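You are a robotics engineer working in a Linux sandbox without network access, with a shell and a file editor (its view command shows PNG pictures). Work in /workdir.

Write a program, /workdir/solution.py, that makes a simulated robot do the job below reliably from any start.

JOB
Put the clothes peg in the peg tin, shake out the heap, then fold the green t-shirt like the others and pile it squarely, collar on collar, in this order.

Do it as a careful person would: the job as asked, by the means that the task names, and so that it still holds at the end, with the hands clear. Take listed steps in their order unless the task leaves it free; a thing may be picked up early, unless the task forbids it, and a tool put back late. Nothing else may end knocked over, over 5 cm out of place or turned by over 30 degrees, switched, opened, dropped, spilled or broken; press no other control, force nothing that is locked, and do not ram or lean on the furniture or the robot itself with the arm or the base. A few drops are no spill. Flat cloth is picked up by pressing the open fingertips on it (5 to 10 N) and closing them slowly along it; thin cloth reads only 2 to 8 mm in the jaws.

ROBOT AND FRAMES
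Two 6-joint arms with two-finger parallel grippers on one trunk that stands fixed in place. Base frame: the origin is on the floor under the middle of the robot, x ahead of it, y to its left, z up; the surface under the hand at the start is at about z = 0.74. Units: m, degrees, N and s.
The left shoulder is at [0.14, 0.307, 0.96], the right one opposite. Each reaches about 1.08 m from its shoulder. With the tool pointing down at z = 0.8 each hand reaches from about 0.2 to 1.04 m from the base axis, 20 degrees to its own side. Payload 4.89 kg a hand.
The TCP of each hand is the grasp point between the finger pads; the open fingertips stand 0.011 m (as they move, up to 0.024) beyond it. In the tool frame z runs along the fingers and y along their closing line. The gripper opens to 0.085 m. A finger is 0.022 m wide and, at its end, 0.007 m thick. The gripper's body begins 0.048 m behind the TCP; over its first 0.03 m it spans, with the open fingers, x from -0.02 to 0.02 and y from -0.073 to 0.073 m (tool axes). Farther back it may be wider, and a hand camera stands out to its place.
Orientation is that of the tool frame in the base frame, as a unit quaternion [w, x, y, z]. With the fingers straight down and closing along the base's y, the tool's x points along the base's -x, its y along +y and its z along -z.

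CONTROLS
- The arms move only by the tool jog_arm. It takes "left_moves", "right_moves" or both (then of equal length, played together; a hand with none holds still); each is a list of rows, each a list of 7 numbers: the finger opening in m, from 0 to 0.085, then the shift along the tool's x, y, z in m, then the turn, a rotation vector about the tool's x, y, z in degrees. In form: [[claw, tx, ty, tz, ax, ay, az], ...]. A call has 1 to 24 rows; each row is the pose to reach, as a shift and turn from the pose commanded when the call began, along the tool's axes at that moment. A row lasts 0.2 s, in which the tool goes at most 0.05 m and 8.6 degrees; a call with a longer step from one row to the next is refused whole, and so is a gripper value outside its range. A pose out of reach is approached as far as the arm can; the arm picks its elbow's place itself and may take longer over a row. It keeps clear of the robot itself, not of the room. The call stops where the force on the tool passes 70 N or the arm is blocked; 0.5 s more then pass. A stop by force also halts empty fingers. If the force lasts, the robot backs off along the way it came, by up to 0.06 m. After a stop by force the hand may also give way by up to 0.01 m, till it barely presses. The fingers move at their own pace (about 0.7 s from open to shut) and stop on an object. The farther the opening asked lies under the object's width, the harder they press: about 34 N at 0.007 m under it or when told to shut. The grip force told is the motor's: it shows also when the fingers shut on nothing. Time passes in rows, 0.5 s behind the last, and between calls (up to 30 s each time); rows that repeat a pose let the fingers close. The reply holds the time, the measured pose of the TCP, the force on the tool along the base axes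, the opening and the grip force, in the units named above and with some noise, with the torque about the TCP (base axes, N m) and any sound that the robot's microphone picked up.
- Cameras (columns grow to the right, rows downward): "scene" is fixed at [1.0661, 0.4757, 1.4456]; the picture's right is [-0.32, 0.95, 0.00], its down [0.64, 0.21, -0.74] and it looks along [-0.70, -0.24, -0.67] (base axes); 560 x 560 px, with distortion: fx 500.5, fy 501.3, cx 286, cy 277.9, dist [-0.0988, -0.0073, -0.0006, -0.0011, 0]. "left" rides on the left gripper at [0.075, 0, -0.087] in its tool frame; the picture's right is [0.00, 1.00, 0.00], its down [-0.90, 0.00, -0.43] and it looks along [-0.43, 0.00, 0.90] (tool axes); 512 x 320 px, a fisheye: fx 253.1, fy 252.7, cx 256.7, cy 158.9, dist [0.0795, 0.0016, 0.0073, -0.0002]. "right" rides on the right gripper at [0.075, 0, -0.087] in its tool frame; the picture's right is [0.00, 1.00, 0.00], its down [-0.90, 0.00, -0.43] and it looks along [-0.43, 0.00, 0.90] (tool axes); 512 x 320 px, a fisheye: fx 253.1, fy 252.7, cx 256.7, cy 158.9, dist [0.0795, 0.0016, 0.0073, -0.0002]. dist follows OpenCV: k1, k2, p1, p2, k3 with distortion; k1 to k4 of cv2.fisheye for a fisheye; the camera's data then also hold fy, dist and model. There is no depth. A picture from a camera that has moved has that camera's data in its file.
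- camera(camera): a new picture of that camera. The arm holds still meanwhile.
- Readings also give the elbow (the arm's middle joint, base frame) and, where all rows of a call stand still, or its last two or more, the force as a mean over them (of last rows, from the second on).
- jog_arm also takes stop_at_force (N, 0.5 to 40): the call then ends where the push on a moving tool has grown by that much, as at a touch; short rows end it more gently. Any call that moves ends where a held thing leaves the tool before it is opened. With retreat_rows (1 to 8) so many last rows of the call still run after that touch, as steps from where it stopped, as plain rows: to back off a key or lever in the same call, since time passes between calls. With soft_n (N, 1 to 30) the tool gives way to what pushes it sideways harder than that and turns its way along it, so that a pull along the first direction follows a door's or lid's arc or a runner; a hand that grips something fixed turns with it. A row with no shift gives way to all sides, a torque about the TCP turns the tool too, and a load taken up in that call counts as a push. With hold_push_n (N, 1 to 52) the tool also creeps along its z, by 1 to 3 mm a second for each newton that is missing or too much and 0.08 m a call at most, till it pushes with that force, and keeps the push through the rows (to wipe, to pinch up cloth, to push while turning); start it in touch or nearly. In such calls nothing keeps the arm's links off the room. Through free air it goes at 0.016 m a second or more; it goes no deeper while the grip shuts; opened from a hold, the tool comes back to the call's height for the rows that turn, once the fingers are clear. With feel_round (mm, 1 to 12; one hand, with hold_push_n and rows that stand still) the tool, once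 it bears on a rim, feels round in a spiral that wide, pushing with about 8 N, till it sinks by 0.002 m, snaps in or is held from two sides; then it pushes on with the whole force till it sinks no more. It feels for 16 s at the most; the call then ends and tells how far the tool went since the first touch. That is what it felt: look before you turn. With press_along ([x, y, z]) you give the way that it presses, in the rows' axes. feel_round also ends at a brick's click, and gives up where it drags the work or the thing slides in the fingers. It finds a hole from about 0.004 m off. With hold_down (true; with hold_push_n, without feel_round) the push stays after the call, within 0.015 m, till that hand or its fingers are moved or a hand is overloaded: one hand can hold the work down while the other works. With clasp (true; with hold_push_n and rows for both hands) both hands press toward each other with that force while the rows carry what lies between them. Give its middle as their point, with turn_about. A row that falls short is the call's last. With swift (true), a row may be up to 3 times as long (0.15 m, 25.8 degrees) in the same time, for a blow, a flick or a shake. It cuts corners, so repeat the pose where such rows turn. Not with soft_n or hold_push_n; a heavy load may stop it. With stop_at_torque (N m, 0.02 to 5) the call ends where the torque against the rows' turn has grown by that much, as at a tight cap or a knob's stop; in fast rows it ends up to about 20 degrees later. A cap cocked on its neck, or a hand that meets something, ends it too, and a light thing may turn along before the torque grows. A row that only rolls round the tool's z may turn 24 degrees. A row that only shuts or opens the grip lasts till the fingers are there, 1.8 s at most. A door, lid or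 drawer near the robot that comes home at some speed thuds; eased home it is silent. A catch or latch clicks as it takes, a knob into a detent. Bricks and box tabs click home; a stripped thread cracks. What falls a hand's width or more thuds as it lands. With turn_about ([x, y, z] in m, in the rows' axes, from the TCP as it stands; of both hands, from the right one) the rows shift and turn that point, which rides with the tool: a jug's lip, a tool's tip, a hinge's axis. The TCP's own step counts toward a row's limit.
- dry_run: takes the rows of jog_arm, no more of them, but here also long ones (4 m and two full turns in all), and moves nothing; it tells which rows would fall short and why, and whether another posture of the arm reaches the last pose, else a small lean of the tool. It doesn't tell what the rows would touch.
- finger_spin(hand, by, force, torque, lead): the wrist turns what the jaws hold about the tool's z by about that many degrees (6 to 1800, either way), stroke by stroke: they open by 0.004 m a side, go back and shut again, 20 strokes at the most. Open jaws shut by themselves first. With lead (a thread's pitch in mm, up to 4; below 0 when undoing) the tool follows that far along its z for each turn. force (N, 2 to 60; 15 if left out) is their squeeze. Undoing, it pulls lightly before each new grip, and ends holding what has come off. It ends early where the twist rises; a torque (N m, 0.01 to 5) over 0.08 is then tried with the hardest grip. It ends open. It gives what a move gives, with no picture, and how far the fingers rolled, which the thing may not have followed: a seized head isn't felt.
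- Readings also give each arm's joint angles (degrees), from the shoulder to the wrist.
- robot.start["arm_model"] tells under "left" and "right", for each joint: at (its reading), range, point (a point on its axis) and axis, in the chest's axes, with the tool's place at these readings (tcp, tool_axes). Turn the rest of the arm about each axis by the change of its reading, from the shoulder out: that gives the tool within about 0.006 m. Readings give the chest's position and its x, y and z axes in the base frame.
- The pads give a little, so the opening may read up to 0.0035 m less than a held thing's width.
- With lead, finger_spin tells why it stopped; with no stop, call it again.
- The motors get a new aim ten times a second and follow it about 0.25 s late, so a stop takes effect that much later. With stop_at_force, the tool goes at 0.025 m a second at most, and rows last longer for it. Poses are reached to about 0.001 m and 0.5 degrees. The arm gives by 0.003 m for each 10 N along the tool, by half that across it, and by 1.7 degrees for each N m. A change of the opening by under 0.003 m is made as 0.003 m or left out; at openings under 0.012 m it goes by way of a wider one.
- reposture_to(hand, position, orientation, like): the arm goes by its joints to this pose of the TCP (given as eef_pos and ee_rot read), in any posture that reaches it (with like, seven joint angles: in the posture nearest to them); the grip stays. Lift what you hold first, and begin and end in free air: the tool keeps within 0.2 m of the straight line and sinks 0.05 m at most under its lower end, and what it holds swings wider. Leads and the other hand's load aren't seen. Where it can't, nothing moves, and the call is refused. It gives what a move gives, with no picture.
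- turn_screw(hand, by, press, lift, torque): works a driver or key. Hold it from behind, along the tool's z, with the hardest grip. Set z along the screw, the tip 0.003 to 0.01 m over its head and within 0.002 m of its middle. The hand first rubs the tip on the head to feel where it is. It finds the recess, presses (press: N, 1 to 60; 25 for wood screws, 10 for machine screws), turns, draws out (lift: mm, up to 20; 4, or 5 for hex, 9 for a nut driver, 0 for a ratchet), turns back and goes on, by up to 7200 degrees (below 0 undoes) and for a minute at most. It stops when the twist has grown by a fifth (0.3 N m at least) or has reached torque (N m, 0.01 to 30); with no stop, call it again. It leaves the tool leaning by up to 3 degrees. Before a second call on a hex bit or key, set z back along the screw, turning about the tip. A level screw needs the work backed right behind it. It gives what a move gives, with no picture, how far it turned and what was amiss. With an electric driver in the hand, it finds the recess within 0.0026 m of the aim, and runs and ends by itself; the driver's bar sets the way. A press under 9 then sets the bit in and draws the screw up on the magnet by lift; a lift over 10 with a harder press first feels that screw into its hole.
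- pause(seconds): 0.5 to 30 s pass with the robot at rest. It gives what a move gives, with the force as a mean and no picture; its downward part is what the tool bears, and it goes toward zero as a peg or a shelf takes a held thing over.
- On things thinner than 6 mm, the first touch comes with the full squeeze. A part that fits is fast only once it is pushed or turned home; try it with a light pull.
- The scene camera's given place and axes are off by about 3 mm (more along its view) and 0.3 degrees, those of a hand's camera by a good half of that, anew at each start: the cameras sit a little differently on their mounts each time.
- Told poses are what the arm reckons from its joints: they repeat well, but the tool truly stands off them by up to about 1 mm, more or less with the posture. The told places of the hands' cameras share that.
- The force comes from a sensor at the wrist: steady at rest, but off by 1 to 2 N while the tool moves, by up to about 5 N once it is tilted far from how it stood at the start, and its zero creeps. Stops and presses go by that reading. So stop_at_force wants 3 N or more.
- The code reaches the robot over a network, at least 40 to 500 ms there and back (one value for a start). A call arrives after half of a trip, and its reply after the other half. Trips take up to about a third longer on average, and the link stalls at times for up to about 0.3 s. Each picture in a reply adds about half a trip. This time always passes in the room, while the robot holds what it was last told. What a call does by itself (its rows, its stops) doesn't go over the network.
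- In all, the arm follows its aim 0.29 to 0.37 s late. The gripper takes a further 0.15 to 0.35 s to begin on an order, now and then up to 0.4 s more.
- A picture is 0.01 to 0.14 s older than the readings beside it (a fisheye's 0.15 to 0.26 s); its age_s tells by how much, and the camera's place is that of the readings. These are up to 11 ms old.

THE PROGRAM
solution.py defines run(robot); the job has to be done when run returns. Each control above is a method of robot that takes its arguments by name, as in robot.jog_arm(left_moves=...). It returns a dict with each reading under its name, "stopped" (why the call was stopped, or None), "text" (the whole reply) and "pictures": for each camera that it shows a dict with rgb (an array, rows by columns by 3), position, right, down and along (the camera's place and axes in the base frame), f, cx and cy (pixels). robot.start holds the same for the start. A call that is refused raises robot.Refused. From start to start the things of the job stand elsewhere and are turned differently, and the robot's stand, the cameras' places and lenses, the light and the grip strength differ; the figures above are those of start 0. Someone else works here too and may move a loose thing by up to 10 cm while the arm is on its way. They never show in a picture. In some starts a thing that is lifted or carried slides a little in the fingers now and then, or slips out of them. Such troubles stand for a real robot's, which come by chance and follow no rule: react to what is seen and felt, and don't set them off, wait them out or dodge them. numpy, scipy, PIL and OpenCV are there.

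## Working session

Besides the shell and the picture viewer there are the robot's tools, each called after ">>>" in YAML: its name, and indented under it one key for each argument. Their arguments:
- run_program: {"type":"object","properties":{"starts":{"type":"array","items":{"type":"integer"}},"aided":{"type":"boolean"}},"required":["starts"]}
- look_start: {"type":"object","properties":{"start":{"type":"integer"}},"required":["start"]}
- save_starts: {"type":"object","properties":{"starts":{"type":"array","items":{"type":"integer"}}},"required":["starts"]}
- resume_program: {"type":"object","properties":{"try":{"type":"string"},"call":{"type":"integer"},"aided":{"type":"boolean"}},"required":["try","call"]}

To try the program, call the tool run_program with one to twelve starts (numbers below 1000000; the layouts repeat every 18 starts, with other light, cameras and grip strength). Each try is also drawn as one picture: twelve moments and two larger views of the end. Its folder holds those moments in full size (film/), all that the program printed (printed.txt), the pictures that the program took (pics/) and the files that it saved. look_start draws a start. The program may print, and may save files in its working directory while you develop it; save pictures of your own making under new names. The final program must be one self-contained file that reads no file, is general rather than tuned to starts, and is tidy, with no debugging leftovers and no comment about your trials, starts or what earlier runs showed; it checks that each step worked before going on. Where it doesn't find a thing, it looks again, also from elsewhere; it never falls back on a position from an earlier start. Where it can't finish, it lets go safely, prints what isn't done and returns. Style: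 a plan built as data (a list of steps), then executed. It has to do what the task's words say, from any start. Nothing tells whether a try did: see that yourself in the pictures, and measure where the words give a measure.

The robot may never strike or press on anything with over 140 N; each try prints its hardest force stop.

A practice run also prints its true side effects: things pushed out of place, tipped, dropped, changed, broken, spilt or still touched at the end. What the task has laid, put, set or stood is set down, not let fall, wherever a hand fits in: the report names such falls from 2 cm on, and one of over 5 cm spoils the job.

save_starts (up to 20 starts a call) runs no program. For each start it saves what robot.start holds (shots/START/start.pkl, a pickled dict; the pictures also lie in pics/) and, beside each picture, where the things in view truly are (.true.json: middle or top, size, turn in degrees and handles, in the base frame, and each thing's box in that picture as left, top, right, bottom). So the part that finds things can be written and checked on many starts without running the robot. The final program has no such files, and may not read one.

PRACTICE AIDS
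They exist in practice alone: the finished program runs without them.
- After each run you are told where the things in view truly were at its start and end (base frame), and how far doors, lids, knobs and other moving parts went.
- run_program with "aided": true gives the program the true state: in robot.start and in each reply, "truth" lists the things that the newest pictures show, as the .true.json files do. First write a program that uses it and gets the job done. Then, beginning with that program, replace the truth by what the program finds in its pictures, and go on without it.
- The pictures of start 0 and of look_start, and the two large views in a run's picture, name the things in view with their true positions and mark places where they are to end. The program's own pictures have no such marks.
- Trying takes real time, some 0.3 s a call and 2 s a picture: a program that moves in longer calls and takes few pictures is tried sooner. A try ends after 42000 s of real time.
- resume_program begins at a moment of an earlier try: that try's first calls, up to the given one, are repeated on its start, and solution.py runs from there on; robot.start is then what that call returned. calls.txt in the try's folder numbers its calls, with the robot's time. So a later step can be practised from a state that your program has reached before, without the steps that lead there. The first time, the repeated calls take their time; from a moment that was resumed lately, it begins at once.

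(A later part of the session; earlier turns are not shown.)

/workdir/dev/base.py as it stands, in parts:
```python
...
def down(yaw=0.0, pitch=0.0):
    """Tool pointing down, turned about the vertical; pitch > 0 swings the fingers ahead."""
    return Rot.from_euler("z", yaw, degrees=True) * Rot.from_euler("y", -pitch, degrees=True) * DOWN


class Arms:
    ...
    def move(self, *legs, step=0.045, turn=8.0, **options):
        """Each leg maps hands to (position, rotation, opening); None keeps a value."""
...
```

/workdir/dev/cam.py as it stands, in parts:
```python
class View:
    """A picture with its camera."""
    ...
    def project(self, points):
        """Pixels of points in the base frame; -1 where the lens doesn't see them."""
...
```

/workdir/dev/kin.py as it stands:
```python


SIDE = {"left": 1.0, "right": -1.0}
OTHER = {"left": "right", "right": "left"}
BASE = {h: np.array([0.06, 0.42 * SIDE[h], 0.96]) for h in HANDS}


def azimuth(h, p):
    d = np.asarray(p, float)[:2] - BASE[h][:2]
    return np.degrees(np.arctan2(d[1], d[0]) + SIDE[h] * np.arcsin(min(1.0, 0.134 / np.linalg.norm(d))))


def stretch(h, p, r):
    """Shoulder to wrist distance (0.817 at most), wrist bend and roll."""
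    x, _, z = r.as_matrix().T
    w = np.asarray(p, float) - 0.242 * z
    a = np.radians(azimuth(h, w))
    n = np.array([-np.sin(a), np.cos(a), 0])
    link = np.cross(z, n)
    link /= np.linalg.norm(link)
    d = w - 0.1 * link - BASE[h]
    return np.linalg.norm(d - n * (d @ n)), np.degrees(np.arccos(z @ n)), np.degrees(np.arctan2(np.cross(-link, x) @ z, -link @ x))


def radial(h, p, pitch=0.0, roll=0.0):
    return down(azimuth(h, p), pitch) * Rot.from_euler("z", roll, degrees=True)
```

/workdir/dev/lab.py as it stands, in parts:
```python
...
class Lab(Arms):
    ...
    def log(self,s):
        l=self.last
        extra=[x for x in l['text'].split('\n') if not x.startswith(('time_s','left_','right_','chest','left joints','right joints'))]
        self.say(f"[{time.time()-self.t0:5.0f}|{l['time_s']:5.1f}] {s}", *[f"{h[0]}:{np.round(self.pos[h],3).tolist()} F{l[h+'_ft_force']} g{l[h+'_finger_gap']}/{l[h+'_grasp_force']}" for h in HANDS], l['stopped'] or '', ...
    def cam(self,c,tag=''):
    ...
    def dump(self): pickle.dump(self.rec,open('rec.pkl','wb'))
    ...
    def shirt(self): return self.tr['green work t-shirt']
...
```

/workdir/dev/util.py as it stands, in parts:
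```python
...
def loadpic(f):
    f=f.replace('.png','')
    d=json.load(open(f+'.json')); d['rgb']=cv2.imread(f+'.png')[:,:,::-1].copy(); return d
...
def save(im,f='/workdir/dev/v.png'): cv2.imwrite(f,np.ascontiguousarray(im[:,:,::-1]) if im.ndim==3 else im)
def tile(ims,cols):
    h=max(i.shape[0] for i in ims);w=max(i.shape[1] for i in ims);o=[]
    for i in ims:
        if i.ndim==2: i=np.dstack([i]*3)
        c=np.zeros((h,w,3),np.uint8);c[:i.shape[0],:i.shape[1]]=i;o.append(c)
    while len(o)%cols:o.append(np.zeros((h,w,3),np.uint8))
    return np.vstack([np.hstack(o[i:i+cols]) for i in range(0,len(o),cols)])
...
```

View /workdir/dev/v2.png

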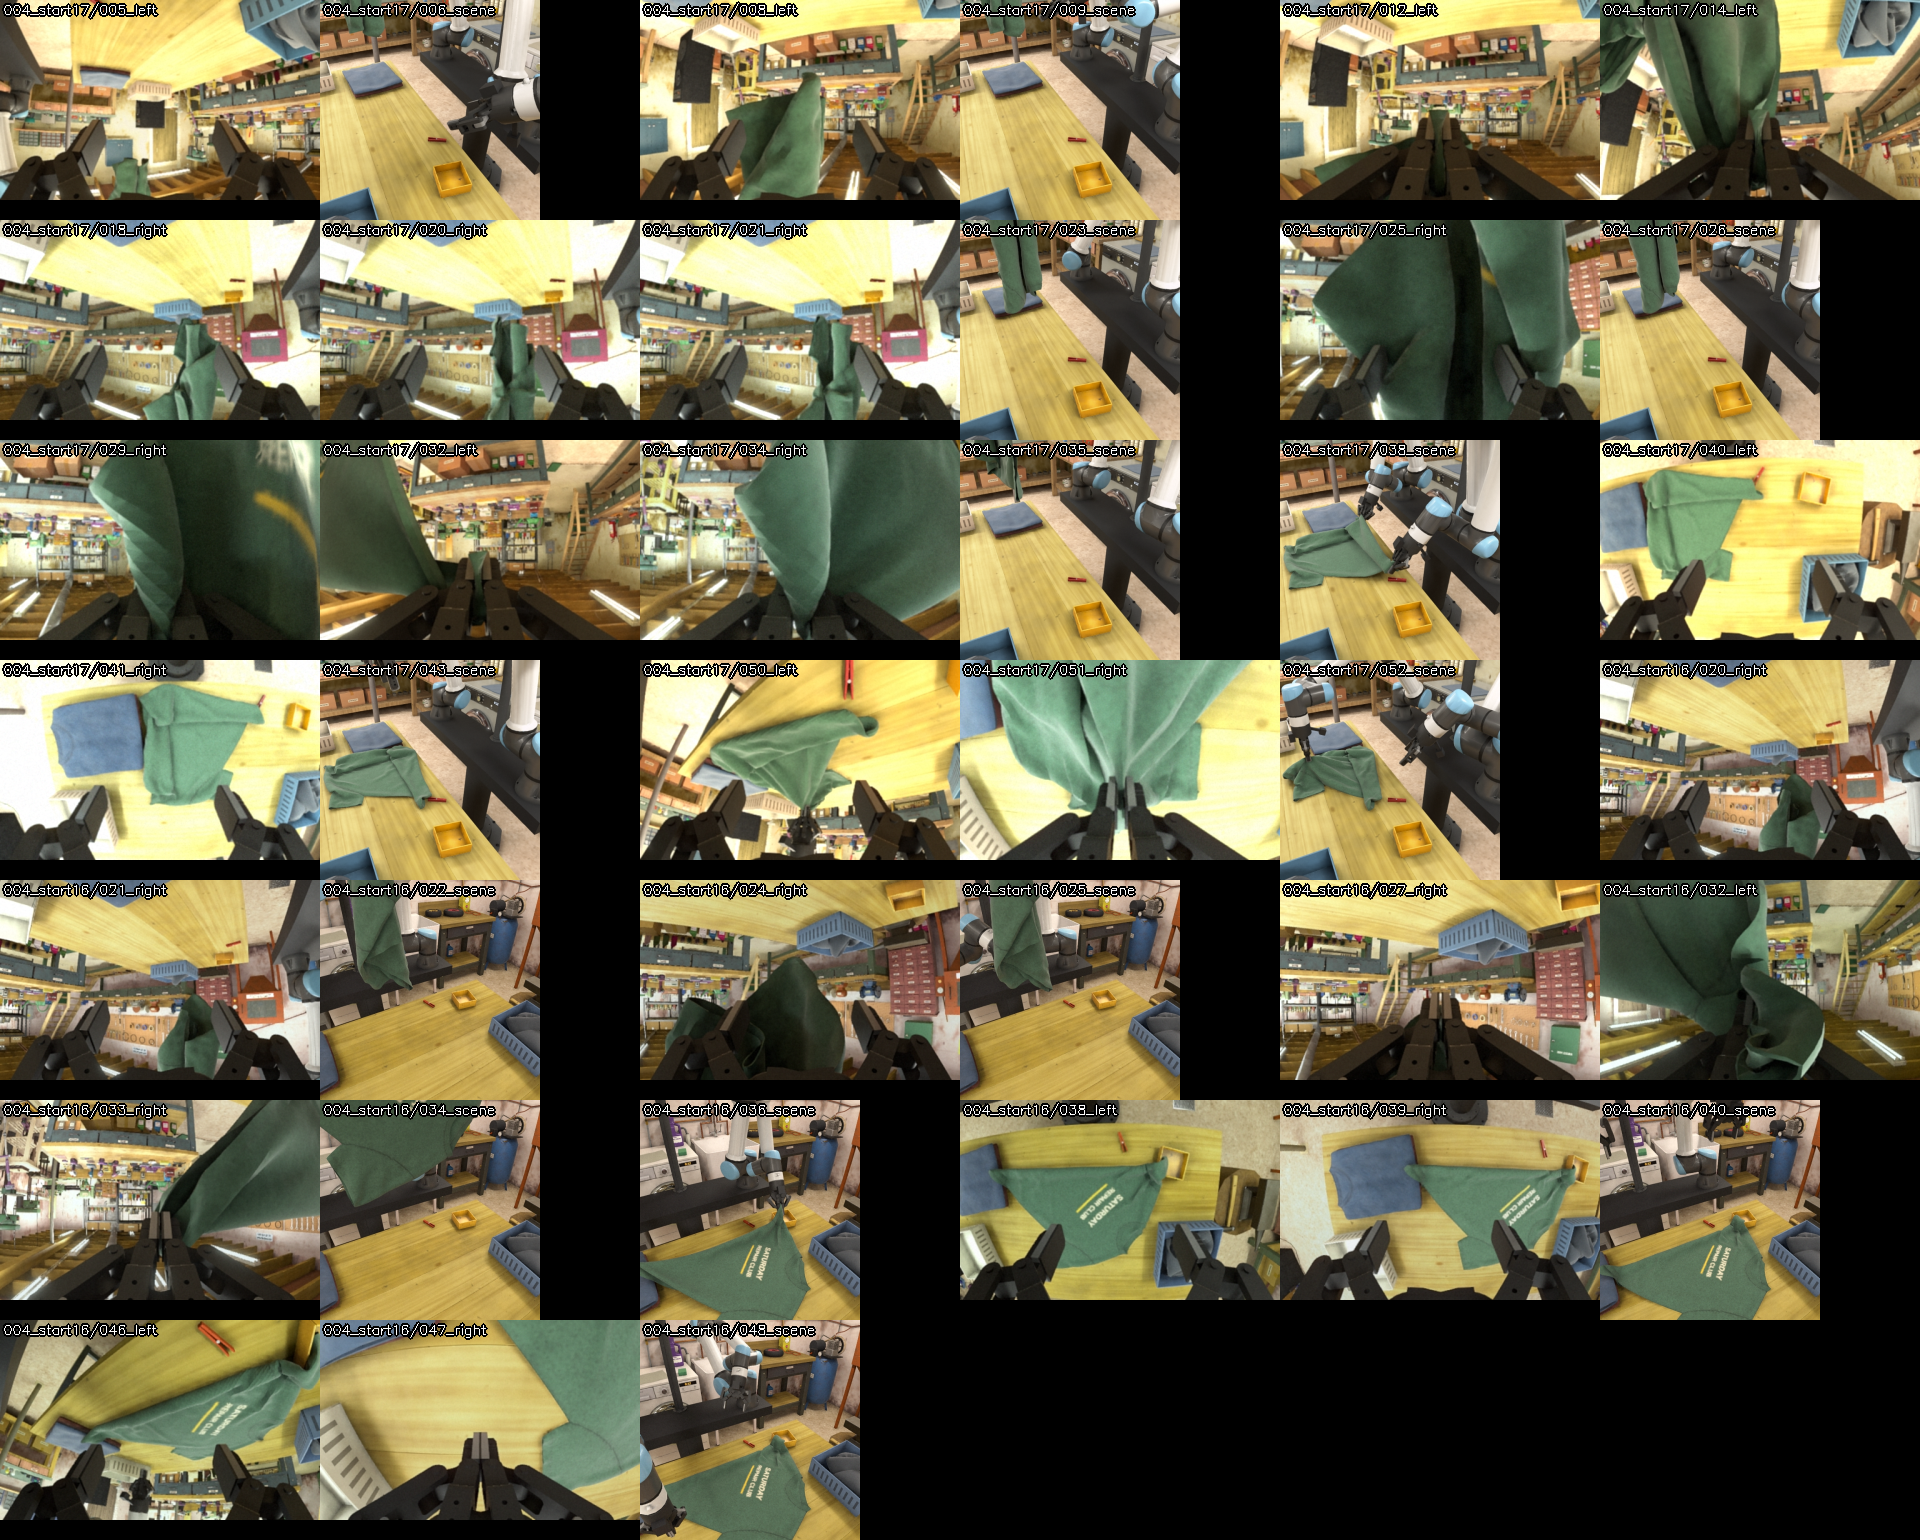

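View /workdir/dev/v.png

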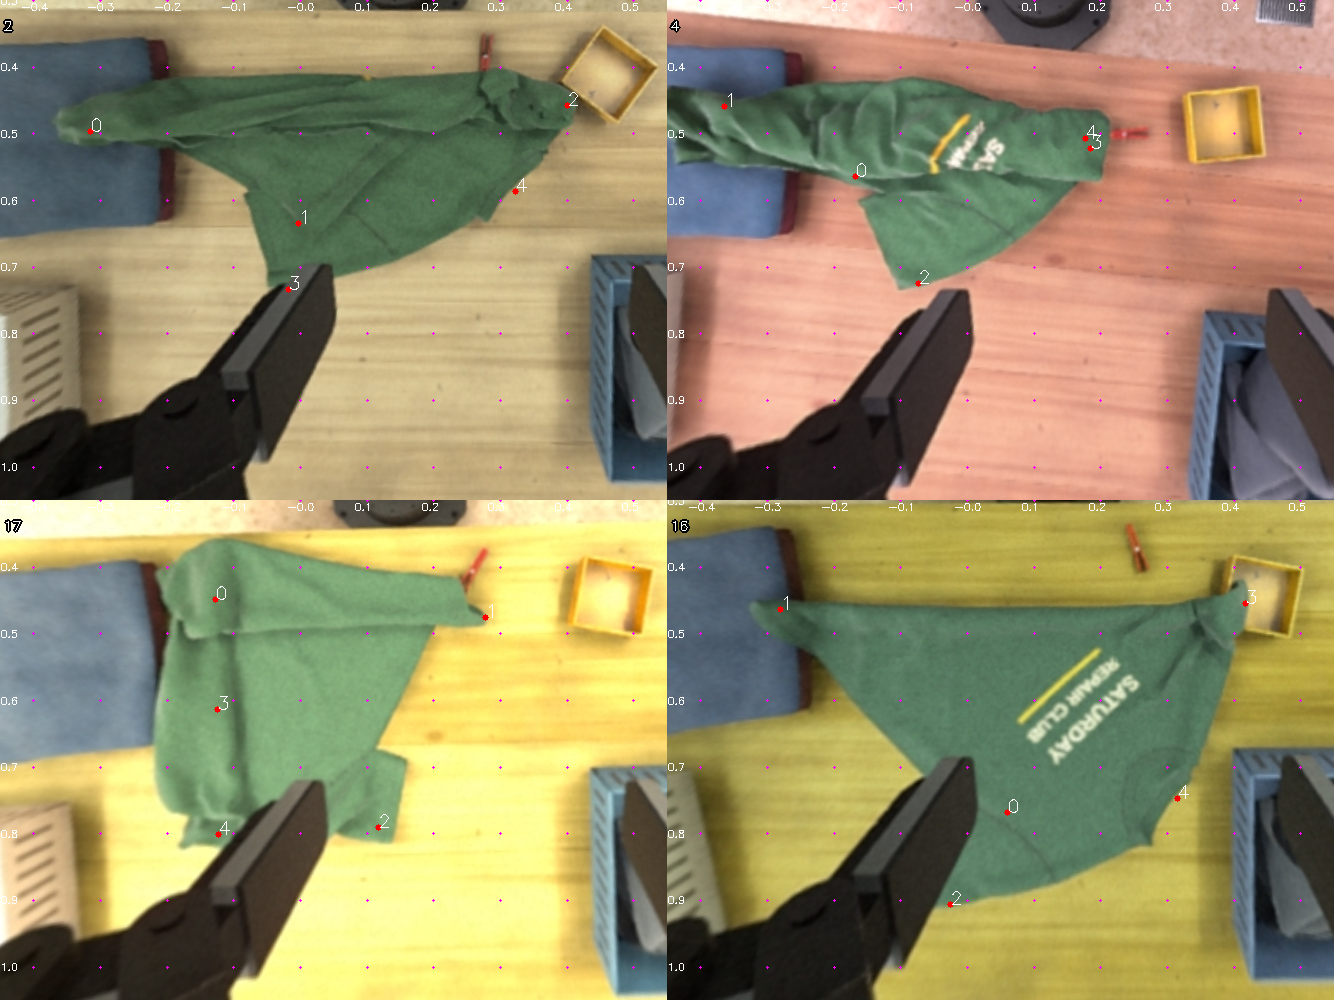

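```bash
cd /workdir && cat > dev/t3.py <<'E'

def run(robot):
    A = Lab(robot)
    t=A.shirt['centre']
    y=t[1]
    A.move({'left':([0.45,y+0.22,1.33],down(0,-5),None),'right':([0.45,y-0.22,1.33],down(0,-5),None)},step=0.1,swift=True)
    A.log('up');A.cam('left','s');A.cam('right','s');A.cam('left','s2')
    A.dump()
E
cat dev/base.py dev/cam.py dev/kin.py dev/lab.py dev/t3.py > solution.py
cat > dev/a.py <<'E'
from util import *
np.set_printoptions(precision=2,suppress=True,linewidth=200)
def lc(c): c=np.log(np.asarray(c,float)+6); return np.array([c[...,1]-c[...,0],c[...,2]-c[...,1],c[...,1]]).T
out={}
for s in range(18):
    T={}
    for c in ['scene','left','right']:
        for t in json.load(open(f'/workdir/shots/{s}/pics/000_{c}.true.json'))['things']:
            if 'centre' in t:T[t['name']]=t
    d=pickle.load(open(f'/workdir/shots/{s}/start.pkl','rb'))
    h=np.array(T['green work t-shirt']['centre']);z=T['clothes peg']['foot_top_z'][0]
    for c in ['left','right']:
        v=View(d['pictures'][c])
        def col(p,r):
            g=np.mgrid[-r:r:9j,-r:r:9j].reshape(2,-1).T
            q=v.project(np.c_[g,g[:,0]*0]+p).round().astype(int)
            ok=(q[:,0]>=0)&(q[:,0]<512)&(q[:,1]>=0)&(q[:,1]<190)
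            return v.rgb[q[ok,1],q[ok,0]] if ok.sum()>20 else None
        tb=col([h[0]+0.06,h[1]+(0.22 if c=='left' else -0.18),z],0.03)
        if tb is None: continue
        t=np.median(lc(tb),0); out.setdefault('table',[]).append(np.r_[t,t])
        for n,p,r in [('shirt',h,0.04),('peg',np.array(T['clothes peg']['centre'])+0.018*np.array([np.cos(np.radians(T['clothes peg']['yaw'])),np.sin(np.radians(T['clothes peg']['yaw'])),0]),0.003),('tin',T.get('peg tin',{}).get('centre'),0.035),('pile',[h[0]-0.08,h[1]-0.42,z+0.04],0.04)]:
            if p is None: continue
            k=col(np.array(p),r)
            if k is not None: m=np.median(lc(k),0);out.setdefault(n,[]).append(np.r_[m,m-t])
for n,a in out.items():
    a=np.array(a);print(n,len(a));print(np.percentile(a,[0,10,50,90,100],axis=0))
E
cd dev; python3 a.py
```

```text
table 31
[[-0.38 -0.85  4.78 -0.38 -0.85  4.78]
 [-0.32 -0.54  4.87 -0.32 -0.54  4.87]
 [-0.19 -0.42  5.11 -0.19 -0.42  5.11]
 [-0.08 -0.17  5.24 -0.08 -0.17  5.24]
 [-0.02 -0.07  5.45 -0.02 -0.07  5.45]]
shirt 31
[[ 0.11 -0.41  3.66  0.35 -0.17 -1.12]
 [ 0.18 -0.32  4.13  0.36 -0.09 -0.89]
 [ 0.26 -0.24  4.48  0.43  0.17 -0.66]
 [ 0.34 -0.17  4.74  0.56  0.32 -0.41]
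 [ 0.45 -0.12  4.78  0.66  0.59 -0.35]]
peg 19
[[-1.06 -0.39  3.87 -0.91 -0.11 -1.17]
 [-1.02 -0.3   4.04 -0.85  0.02 -1.06]
 [-0.85 -0.19  4.33 -0.68  0.24 -0.79]
 [-0.64  0.    4.54 -0.39  0.44 -0.37]
 [-0.44  0.05  4.86 -0.28  0.58 -0.32]]
tin 25
[[-0.39 -2.13  4.87 -0.17 -1.82 -0.33]
 [-0.3  -1.26  4.89 -0.14 -0.88 -0.13]
 [-0.21 -0.86  5.08 -0.07 -0.45 -0.02]
 [-0.14 -0.64  5.25  0.08 -0.11  0.12]
 [-0.07 -0.43  5.44  0.14  0.11  0.23]]
pile 16
[[ 0.06  0.09  4.52  0.24  0.27 -0.67]
 [ 0.07  0.12  4.55  0.26  0.4  -0.59]
 [ 0.14  0.2   4.66  0.29  0.59 -0.38]
 [ 0.3   0.25  4.87  0.46  0.76 -0.28]
 [ 0.33  0.25  5.08  0.52  0.81 -0.18]]
```

>>> run_program:
  starts: [12,13,14,15,16,17]
  aided: true

```text
start 12: the program ran to its end; ended at 2 s after 4 calls; force stops 0; side effects: none; picture: runs/005_start12/film.png
truly, at the start (base frame, m): clothes peg middle [0.319, 0.279, 0.742], turned 45.0 degrees; peg tin top [0.408, 0.429, 0.74], turned -96.0 degrees; green work t-shirt middle [0.552, 0.063, 0.791], its own corners (two of the hem, then the upper outer ends) [[0.462, 0.077, 0.738], [0.505, 0.069, 0.738], [0.489, 0.003, 0.754], [0.48, 0.018, 0.737]], the middle of its top edge [0.571, 0.06, 0.833], 10% lying open; peg tin middle [0.408, 0.429, 0.756], turned -96.0 degrees; grey work shorts middle [0.695, 0.583, 0.776], its own corners (two of the hem, then the upper outer ends) [[0.668, 0.522, 0.743], [0.776, 0.507, 0.743], [0.734, 0.691, 0.743], [0.626, 0.595, 0.743]], the middle of its top edge [0.593, 0.651, 0.743], 20% lying open; small laundry basket middle [0.697, 0.584, 0.781], turned -77.0 degrees
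truly, at the end (base frame, m): clothes peg middle [0.319, 0.279, 0.742], turned 45.0 degrees; peg tin top [0.408, 0.429, 0.74], turned -96.0 degrees; green work t-shirt middle [0.552, 0.063, 0.791], its own corners (two of the hem, then the upper outer ends) [[0.462, 0.077, 0.738], [0.505, 0.069, 0.738], [0.489, 0.003, 0.754], [0.48, 0.018, 0.737]], the middle of its top edge [0.571, 0.06, 0.833], 10% lying open

start 13: the program ran to its end; ended at 2 s after 4 calls; force stops 0; side effects: none; picture: runs/005_start13/film.png
truly, at the start (base frame, m): clothes peg middle [0.309, 0.166, 0.749], turned 101.0 degrees; peg tin top [0.36, 0.329, 0.747], turned -115.0 degrees; green work t-shirt middle [0.51, -0.01, 0.783], its own corners (two of the hem, then the upper outer ends) [[0.401, -0.031, 0.746], [0.517, 0.019, 0.745], [0.432, -0.122, 0.746], [0.423, 0.045, 0.744]], the middle of its top edge [0.631, -0.026, 0.746], 12% lying open; grey work shorts middle [0.7, 0.494, 0.783], its own corners (two of the hem, then the upper outer ends) [[0.668, 0.435, 0.75], [0.774, 0.41, 0.75], [0.748, 0.598, 0.75], [0.632, 0.512, 0.75]], the middle of its top edge [0.604, 0.57, 0.75], 20% lying open; small laundry basket middle [0.702, 0.494, 0.788], turned -82.0 degrees; peg tin middle [0.36, 0.329, 0.763], turned -115.0 degrees
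truly, at the end (base frame, m): clothes peg middle [0.309, 0.166, 0.749], turned 101.0 degrees; peg tin top [0.36, 0.329, 0.747], turned -115.0 degrees; green work t-shirt middle [0.51, -0.01, 0.783], its own corners (two of the hem, then the upper outer ends) [[0.401, -0.031, 0.746], [0.517, 0.019, 0.745], [0.432, -0.122, 0.746], [0.423, 0.045, 0.744]], the middle of its top edge [0.631, -0.026, 0.746], 12% lying open

start 14: the program ran to its end; ended at 2 s after 4 calls; force stops 0; side effects: none; picture: runs/005_start14/film.png
truly, at the start (base frame, m): clothes peg middle [0.33, -0.065, 0.744], turned -134.0 degrees; peg tin top [0.316, 0.079, 0.742], turned -84.0 degrees; green work t-shirt middle [0.507, -0.274, 0.792], its own corners (two of the hem, then the upper outer ends) [[0.419, -0.251, 0.74], [0.461, -0.263, 0.739], [0.438, -0.327, 0.756], [0.43, -0.312, 0.739]], the middle of its top edge [0.526, -0.279, 0.834], 10% lying open; grey work shorts middle [0.702, 0.229, 0.778], its own corners (two of the hem, then the upper outer ends) [[0.669, 0.171, 0.744], [0.774, 0.145, 0.744], [0.751, 0.332, 0.744], [0.634, 0.248, 0.744]], the middle of its top edge [0.607, 0.307, 0.744], 20% lying open; small laundry basket middle [0.704, 0.229, 0.783], turned -83.0 degrees; peg tin middle [0.316, 0.079, 0.758], turned -84.0 degrees
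truly, at the end (base frame, m): clothes peg middle [0.33, -0.065, 0.744], turned -134.0 degrees; peg tin top [0.316, 0.079, 0.742], turned -84.0 degrees; green work t-shirt middle [0.507, -0.274, 0.792], its own corners (two of the hem, then the upper outer ends) [[0.419, -0.251, 0.74], [0.461, -0.263, 0.739], [0.438, -0.327, 0.756], [0.43, -0.312, 0.739]], the middle of its top edge [0.526, -0.279, 0.834], 10% lying open

start 15: the program ran to its end; ended at 2 s after 4 calls; force stops 0; side effects: none; picture: runs/005_start15/film.png
truly, at the start (base frame, m): clothes peg middle [0.449, 0.28, 0.736], turned 170.0 degrees; peg tin top [0.457, 0.472, 0.734], turned -88.0 degrees; green work t-shirt middle [0.636, 0.082, 0.771], its own corners (two of the hem, then the upper outer ends) [[0.746, 0.1, 0.733], [0.629, 0.054, 0.732], [0.718, 0.192, 0.734], [0.722, 0.025, 0.731]], the middle of its top edge [0.517, 0.102, 0.733], 12% lying open; peg tin middle [0.457, 0.472, 0.75], turned -88.0 degrees; grey work shorts middle [0.824, 0.591, 0.77], its own corners (two of the hem, then the upper outer ends) [[0.79, 0.533, 0.737], [0.895, 0.506, 0.737], [0.875, 0.694, 0.737], [0.757, 0.611, 0.737]], the middle of its top edge [0.73, 0.671, 0.737], 20% lying open; small laundry basket middle [0.826, 0.592, 0.775], turned -84.0 degrees; folded blue t-shirt middle [0.614, -0.378, 0.76], turned -172.0 degrees
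truly, at the end (base frame, m): clothes peg middle [0.449, 0.28, 0.736], turned 170.0 degrees; peg tin top [0.457, 0.472, 0.734], turned -88.0 degrees; green work t-shirt middle [0.636, 0.082, 0.771], its own corners (two of the hem, then the upper outer ends) [[0.746, 0.1, 0.733], [0.629, 0.054, 0.732], [0.718, 0.192, 0.734], [0.722, 0.025, 0.731]], the middle of its top edge [0.517, 0.102, 0.733], 12% lying open

start 16: the program ran to its end; ended at 2 s after 4 calls; force stops 0; side effects: none; picture: runs/005_start16/film.png
truly, at the start (base frame, m): clothes peg middle [0.374, 0.257, 0.744], turned -161.0 degrees; peg tin top [0.446, 0.433, 0.742], turned -101.0 degrees; green work t-shirt middle [0.548, 0.047, 0.779], its own corners (two of the hem, then the upper outer ends) [[0.437, 0.041, 0.741], [0.559, 0.075, 0.74], [0.456, -0.054, 0.742], [0.469, 0.114, 0.739]], the middle of its top edge [0.665, 0.015, 0.741], 12% lying open; peg tin middle [0.446, 0.433, 0.758], turned -101.0 degrees; grey work shorts middle [0.803, 0.521, 0.778], its own corners (two of the hem, then the upper outer ends) [[0.764, 0.467, 0.745], [0.865, 0.429, 0.745], [0.865, 0.618, 0.745], [0.739, 0.548, 0.745]], the middle of its top edge [0.719, 0.61, 0.745], 20% lying open; small laundry basket middle [0.805, 0.521, 0.783], turned -90.0 degrees
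truly, at the end (base frame, m): clothes peg middle [0.374, 0.257, 0.744], turned -161.0 degrees; peg tin top [0.446, 0.433, 0.742], turned -101.0 degrees; green work t-shirt middle [0.548, 0.047, 0.779], its own corners (two of the hem, then the upper outer ends) [[0.437, 0.041, 0.741], [0.559, 0.075, 0.74], [0.456, -0.054, 0.742], [0.469, 0.114, 0.739]], the middle of its top edge [0.665, 0.015, 0.741], 12% lying open

start 17: the program ran to its end; ended at 4 s after 4 calls; force stops 0; side effects: none; picture: runs/005_start17/film.png
truly, at the start (base frame, m): clothes peg middle [0.41, 0.261, 0.754], turned 149.0 degrees; peg tin top [0.451, 0.46, 0.752], turned -100.0 degrees; green work t-shirt middle [0.604, 0.069, 0.802], its own corners (two of the hem, then the upper outer ends) [[0.689, 0.037, 0.749], [0.648, 0.053, 0.749], [0.676, 0.115, 0.765], [0.683, 0.099, 0.749]], the middle of its top edge [0.585, 0.076, 0.844], 10% lying open; peg tin middle [0.451, 0.46, 0.768], turned -100.0 degrees
truly, at the end (base frame, m): clothes peg middle [0.41, 0.261, 0.754], turned 149.0 degrees; peg tin top [0.451, 0.46, 0.752], turned -100.0 degrees; green work t-shirt middle [0.604, 0.069, 0.802], its own corners (two of the hem, then the upper outer ends) [[0.689, 0.037, 0.749], [0.648, 0.053, 0.749], [0.676, 0.115, 0.765], [0.683, 0.099, 0.749]], the middle of its top edge [0.585, 0.076, 0.844], 10% lying open
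```

```bash
cd /workdir && cat > dev/a.py <<'E'
from util import *
ims=[]
fs=[sorted(glob.glob(f'/workdir/runs/005_start{s}/pics/*{c}.png'))[-1] for s,c in [(12,'left'),(13,'right'),(14,'left'),(15,'left'),(17,'right')]]+['/workdir/runs/004_start17/pics/041_right.png','/workdir/runs/004_start16/pics/038_left.png']
for f in fs:
    im=loadpic(f)['rgb'];L=np.log(cv2.GaussianBlur(im.astype(np.float32),(0,0),0.8)+6)
    a=L[...,1]-L[...,0];b=L[...,2]-L[...,1]
    cm=lambda x,lo,hi:cv2.applyColorMap(np.clip((x-lo)/(hi-lo)*255,0,255).astype(np.uint8),cv2.COLORMAP_TURBO)[:,:,::-1]
    ims+=[x[:250] for x in (im,cm(a,-0.8,0.5),cm(b,-1.2,0.4))]
save(tile(ims,3))
M=[]
for f in glob.glob('/workdir/shots/*/pics/000_left.png')+glob.glob('/workdir/shots/*/pics/000_right.png')+glob.glob('/workdir/runs/003*/pics/00[1-9]_*t.png'): M.append(cv2.imread(f)[...,2])
m=np.percentile(np.array(M),85,axis=0)<150
for c in cv2.findContours(m.astype(np.uint8),cv2.RETR_EXTERNAL,cv2.CHAIN_APPROX_SIMPLE)[0]:
    if cv2.contourArea(c)>300: print(cv2.approxPolyDP(c,3,True)[:,0].tolist())
E
cd dev; python3 a.py; head -1 ../runs/005_start1[247]/log.txt | cut -c1-400
```

```text
[[167, 200], [153, 198], [137, 211], [116, 244], [95, 260], [53, 260], [31, 294], [24, 295], [20, 305], [16, 303], [10, 311], [14, 312], [13, 317], [6, 319], [89, 319], [99, 306], [107, 310], [111, 319], [156, 319], [139, 288], [149, 280], [169, 231]]
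[[347, 197], [343, 231], [363, 281], [373, 285], [359, 319], [402, 319], [411, 304], [419, 309], [423, 319], [511, 319], [511, 303], [504, 310], [511, 289], [511, 244], [504, 236], [496, 235], [500, 242], [493, 248], [495, 253], [500, 254], [504, 245], [509, 244], [490, 290], [485, 285], [488, 282], [484, 284], [485, 280], [481, 281], [460, 256], [447, 255], [438, 262], [427, 262], [405, 251], [372, 207], [358, 197]]
[[511, 176], [506, 184], [503, 177], [488, 194], [489, 200], [477, 217], [477, 233], [487, 219], [486, 210], [491, 213], [493, 206], [495, 221], [499, 223], [498, 218], [502, 221], [509, 212]]
==> ../runs/005_start12/log.txt <==
[    1|  1.5] up l:[0.45, 0.283, 1.33] F[0.2, 0.0, -0.4] g0.0851/0.0 r:[0.45, -0.157, 1.329] F[-0.2, 0.0, 0.4] g0.0851/0.1  

==> ../runs/005_start14/log.txt <==
[    1|  1.6] up l:[0.451, -0.055, 1.33] F[-0.1, 0.2, 0.9] g0.0853/0.0 r:[0.45, -0.494, 1.329] F[0.0, 0.4, -0.1] g0.0853/0.1  

==> ../runs/005_start17/log.txt <==
[    1|  1.6] up l:[0.45, 0.289, 1.33] F[0.4, 0.2, -0.1] g0.0851/0.0 r:[0.45, -0.151, 1.33] F[0.0, -0.4, 0.4] g0.0851/0.0  
```

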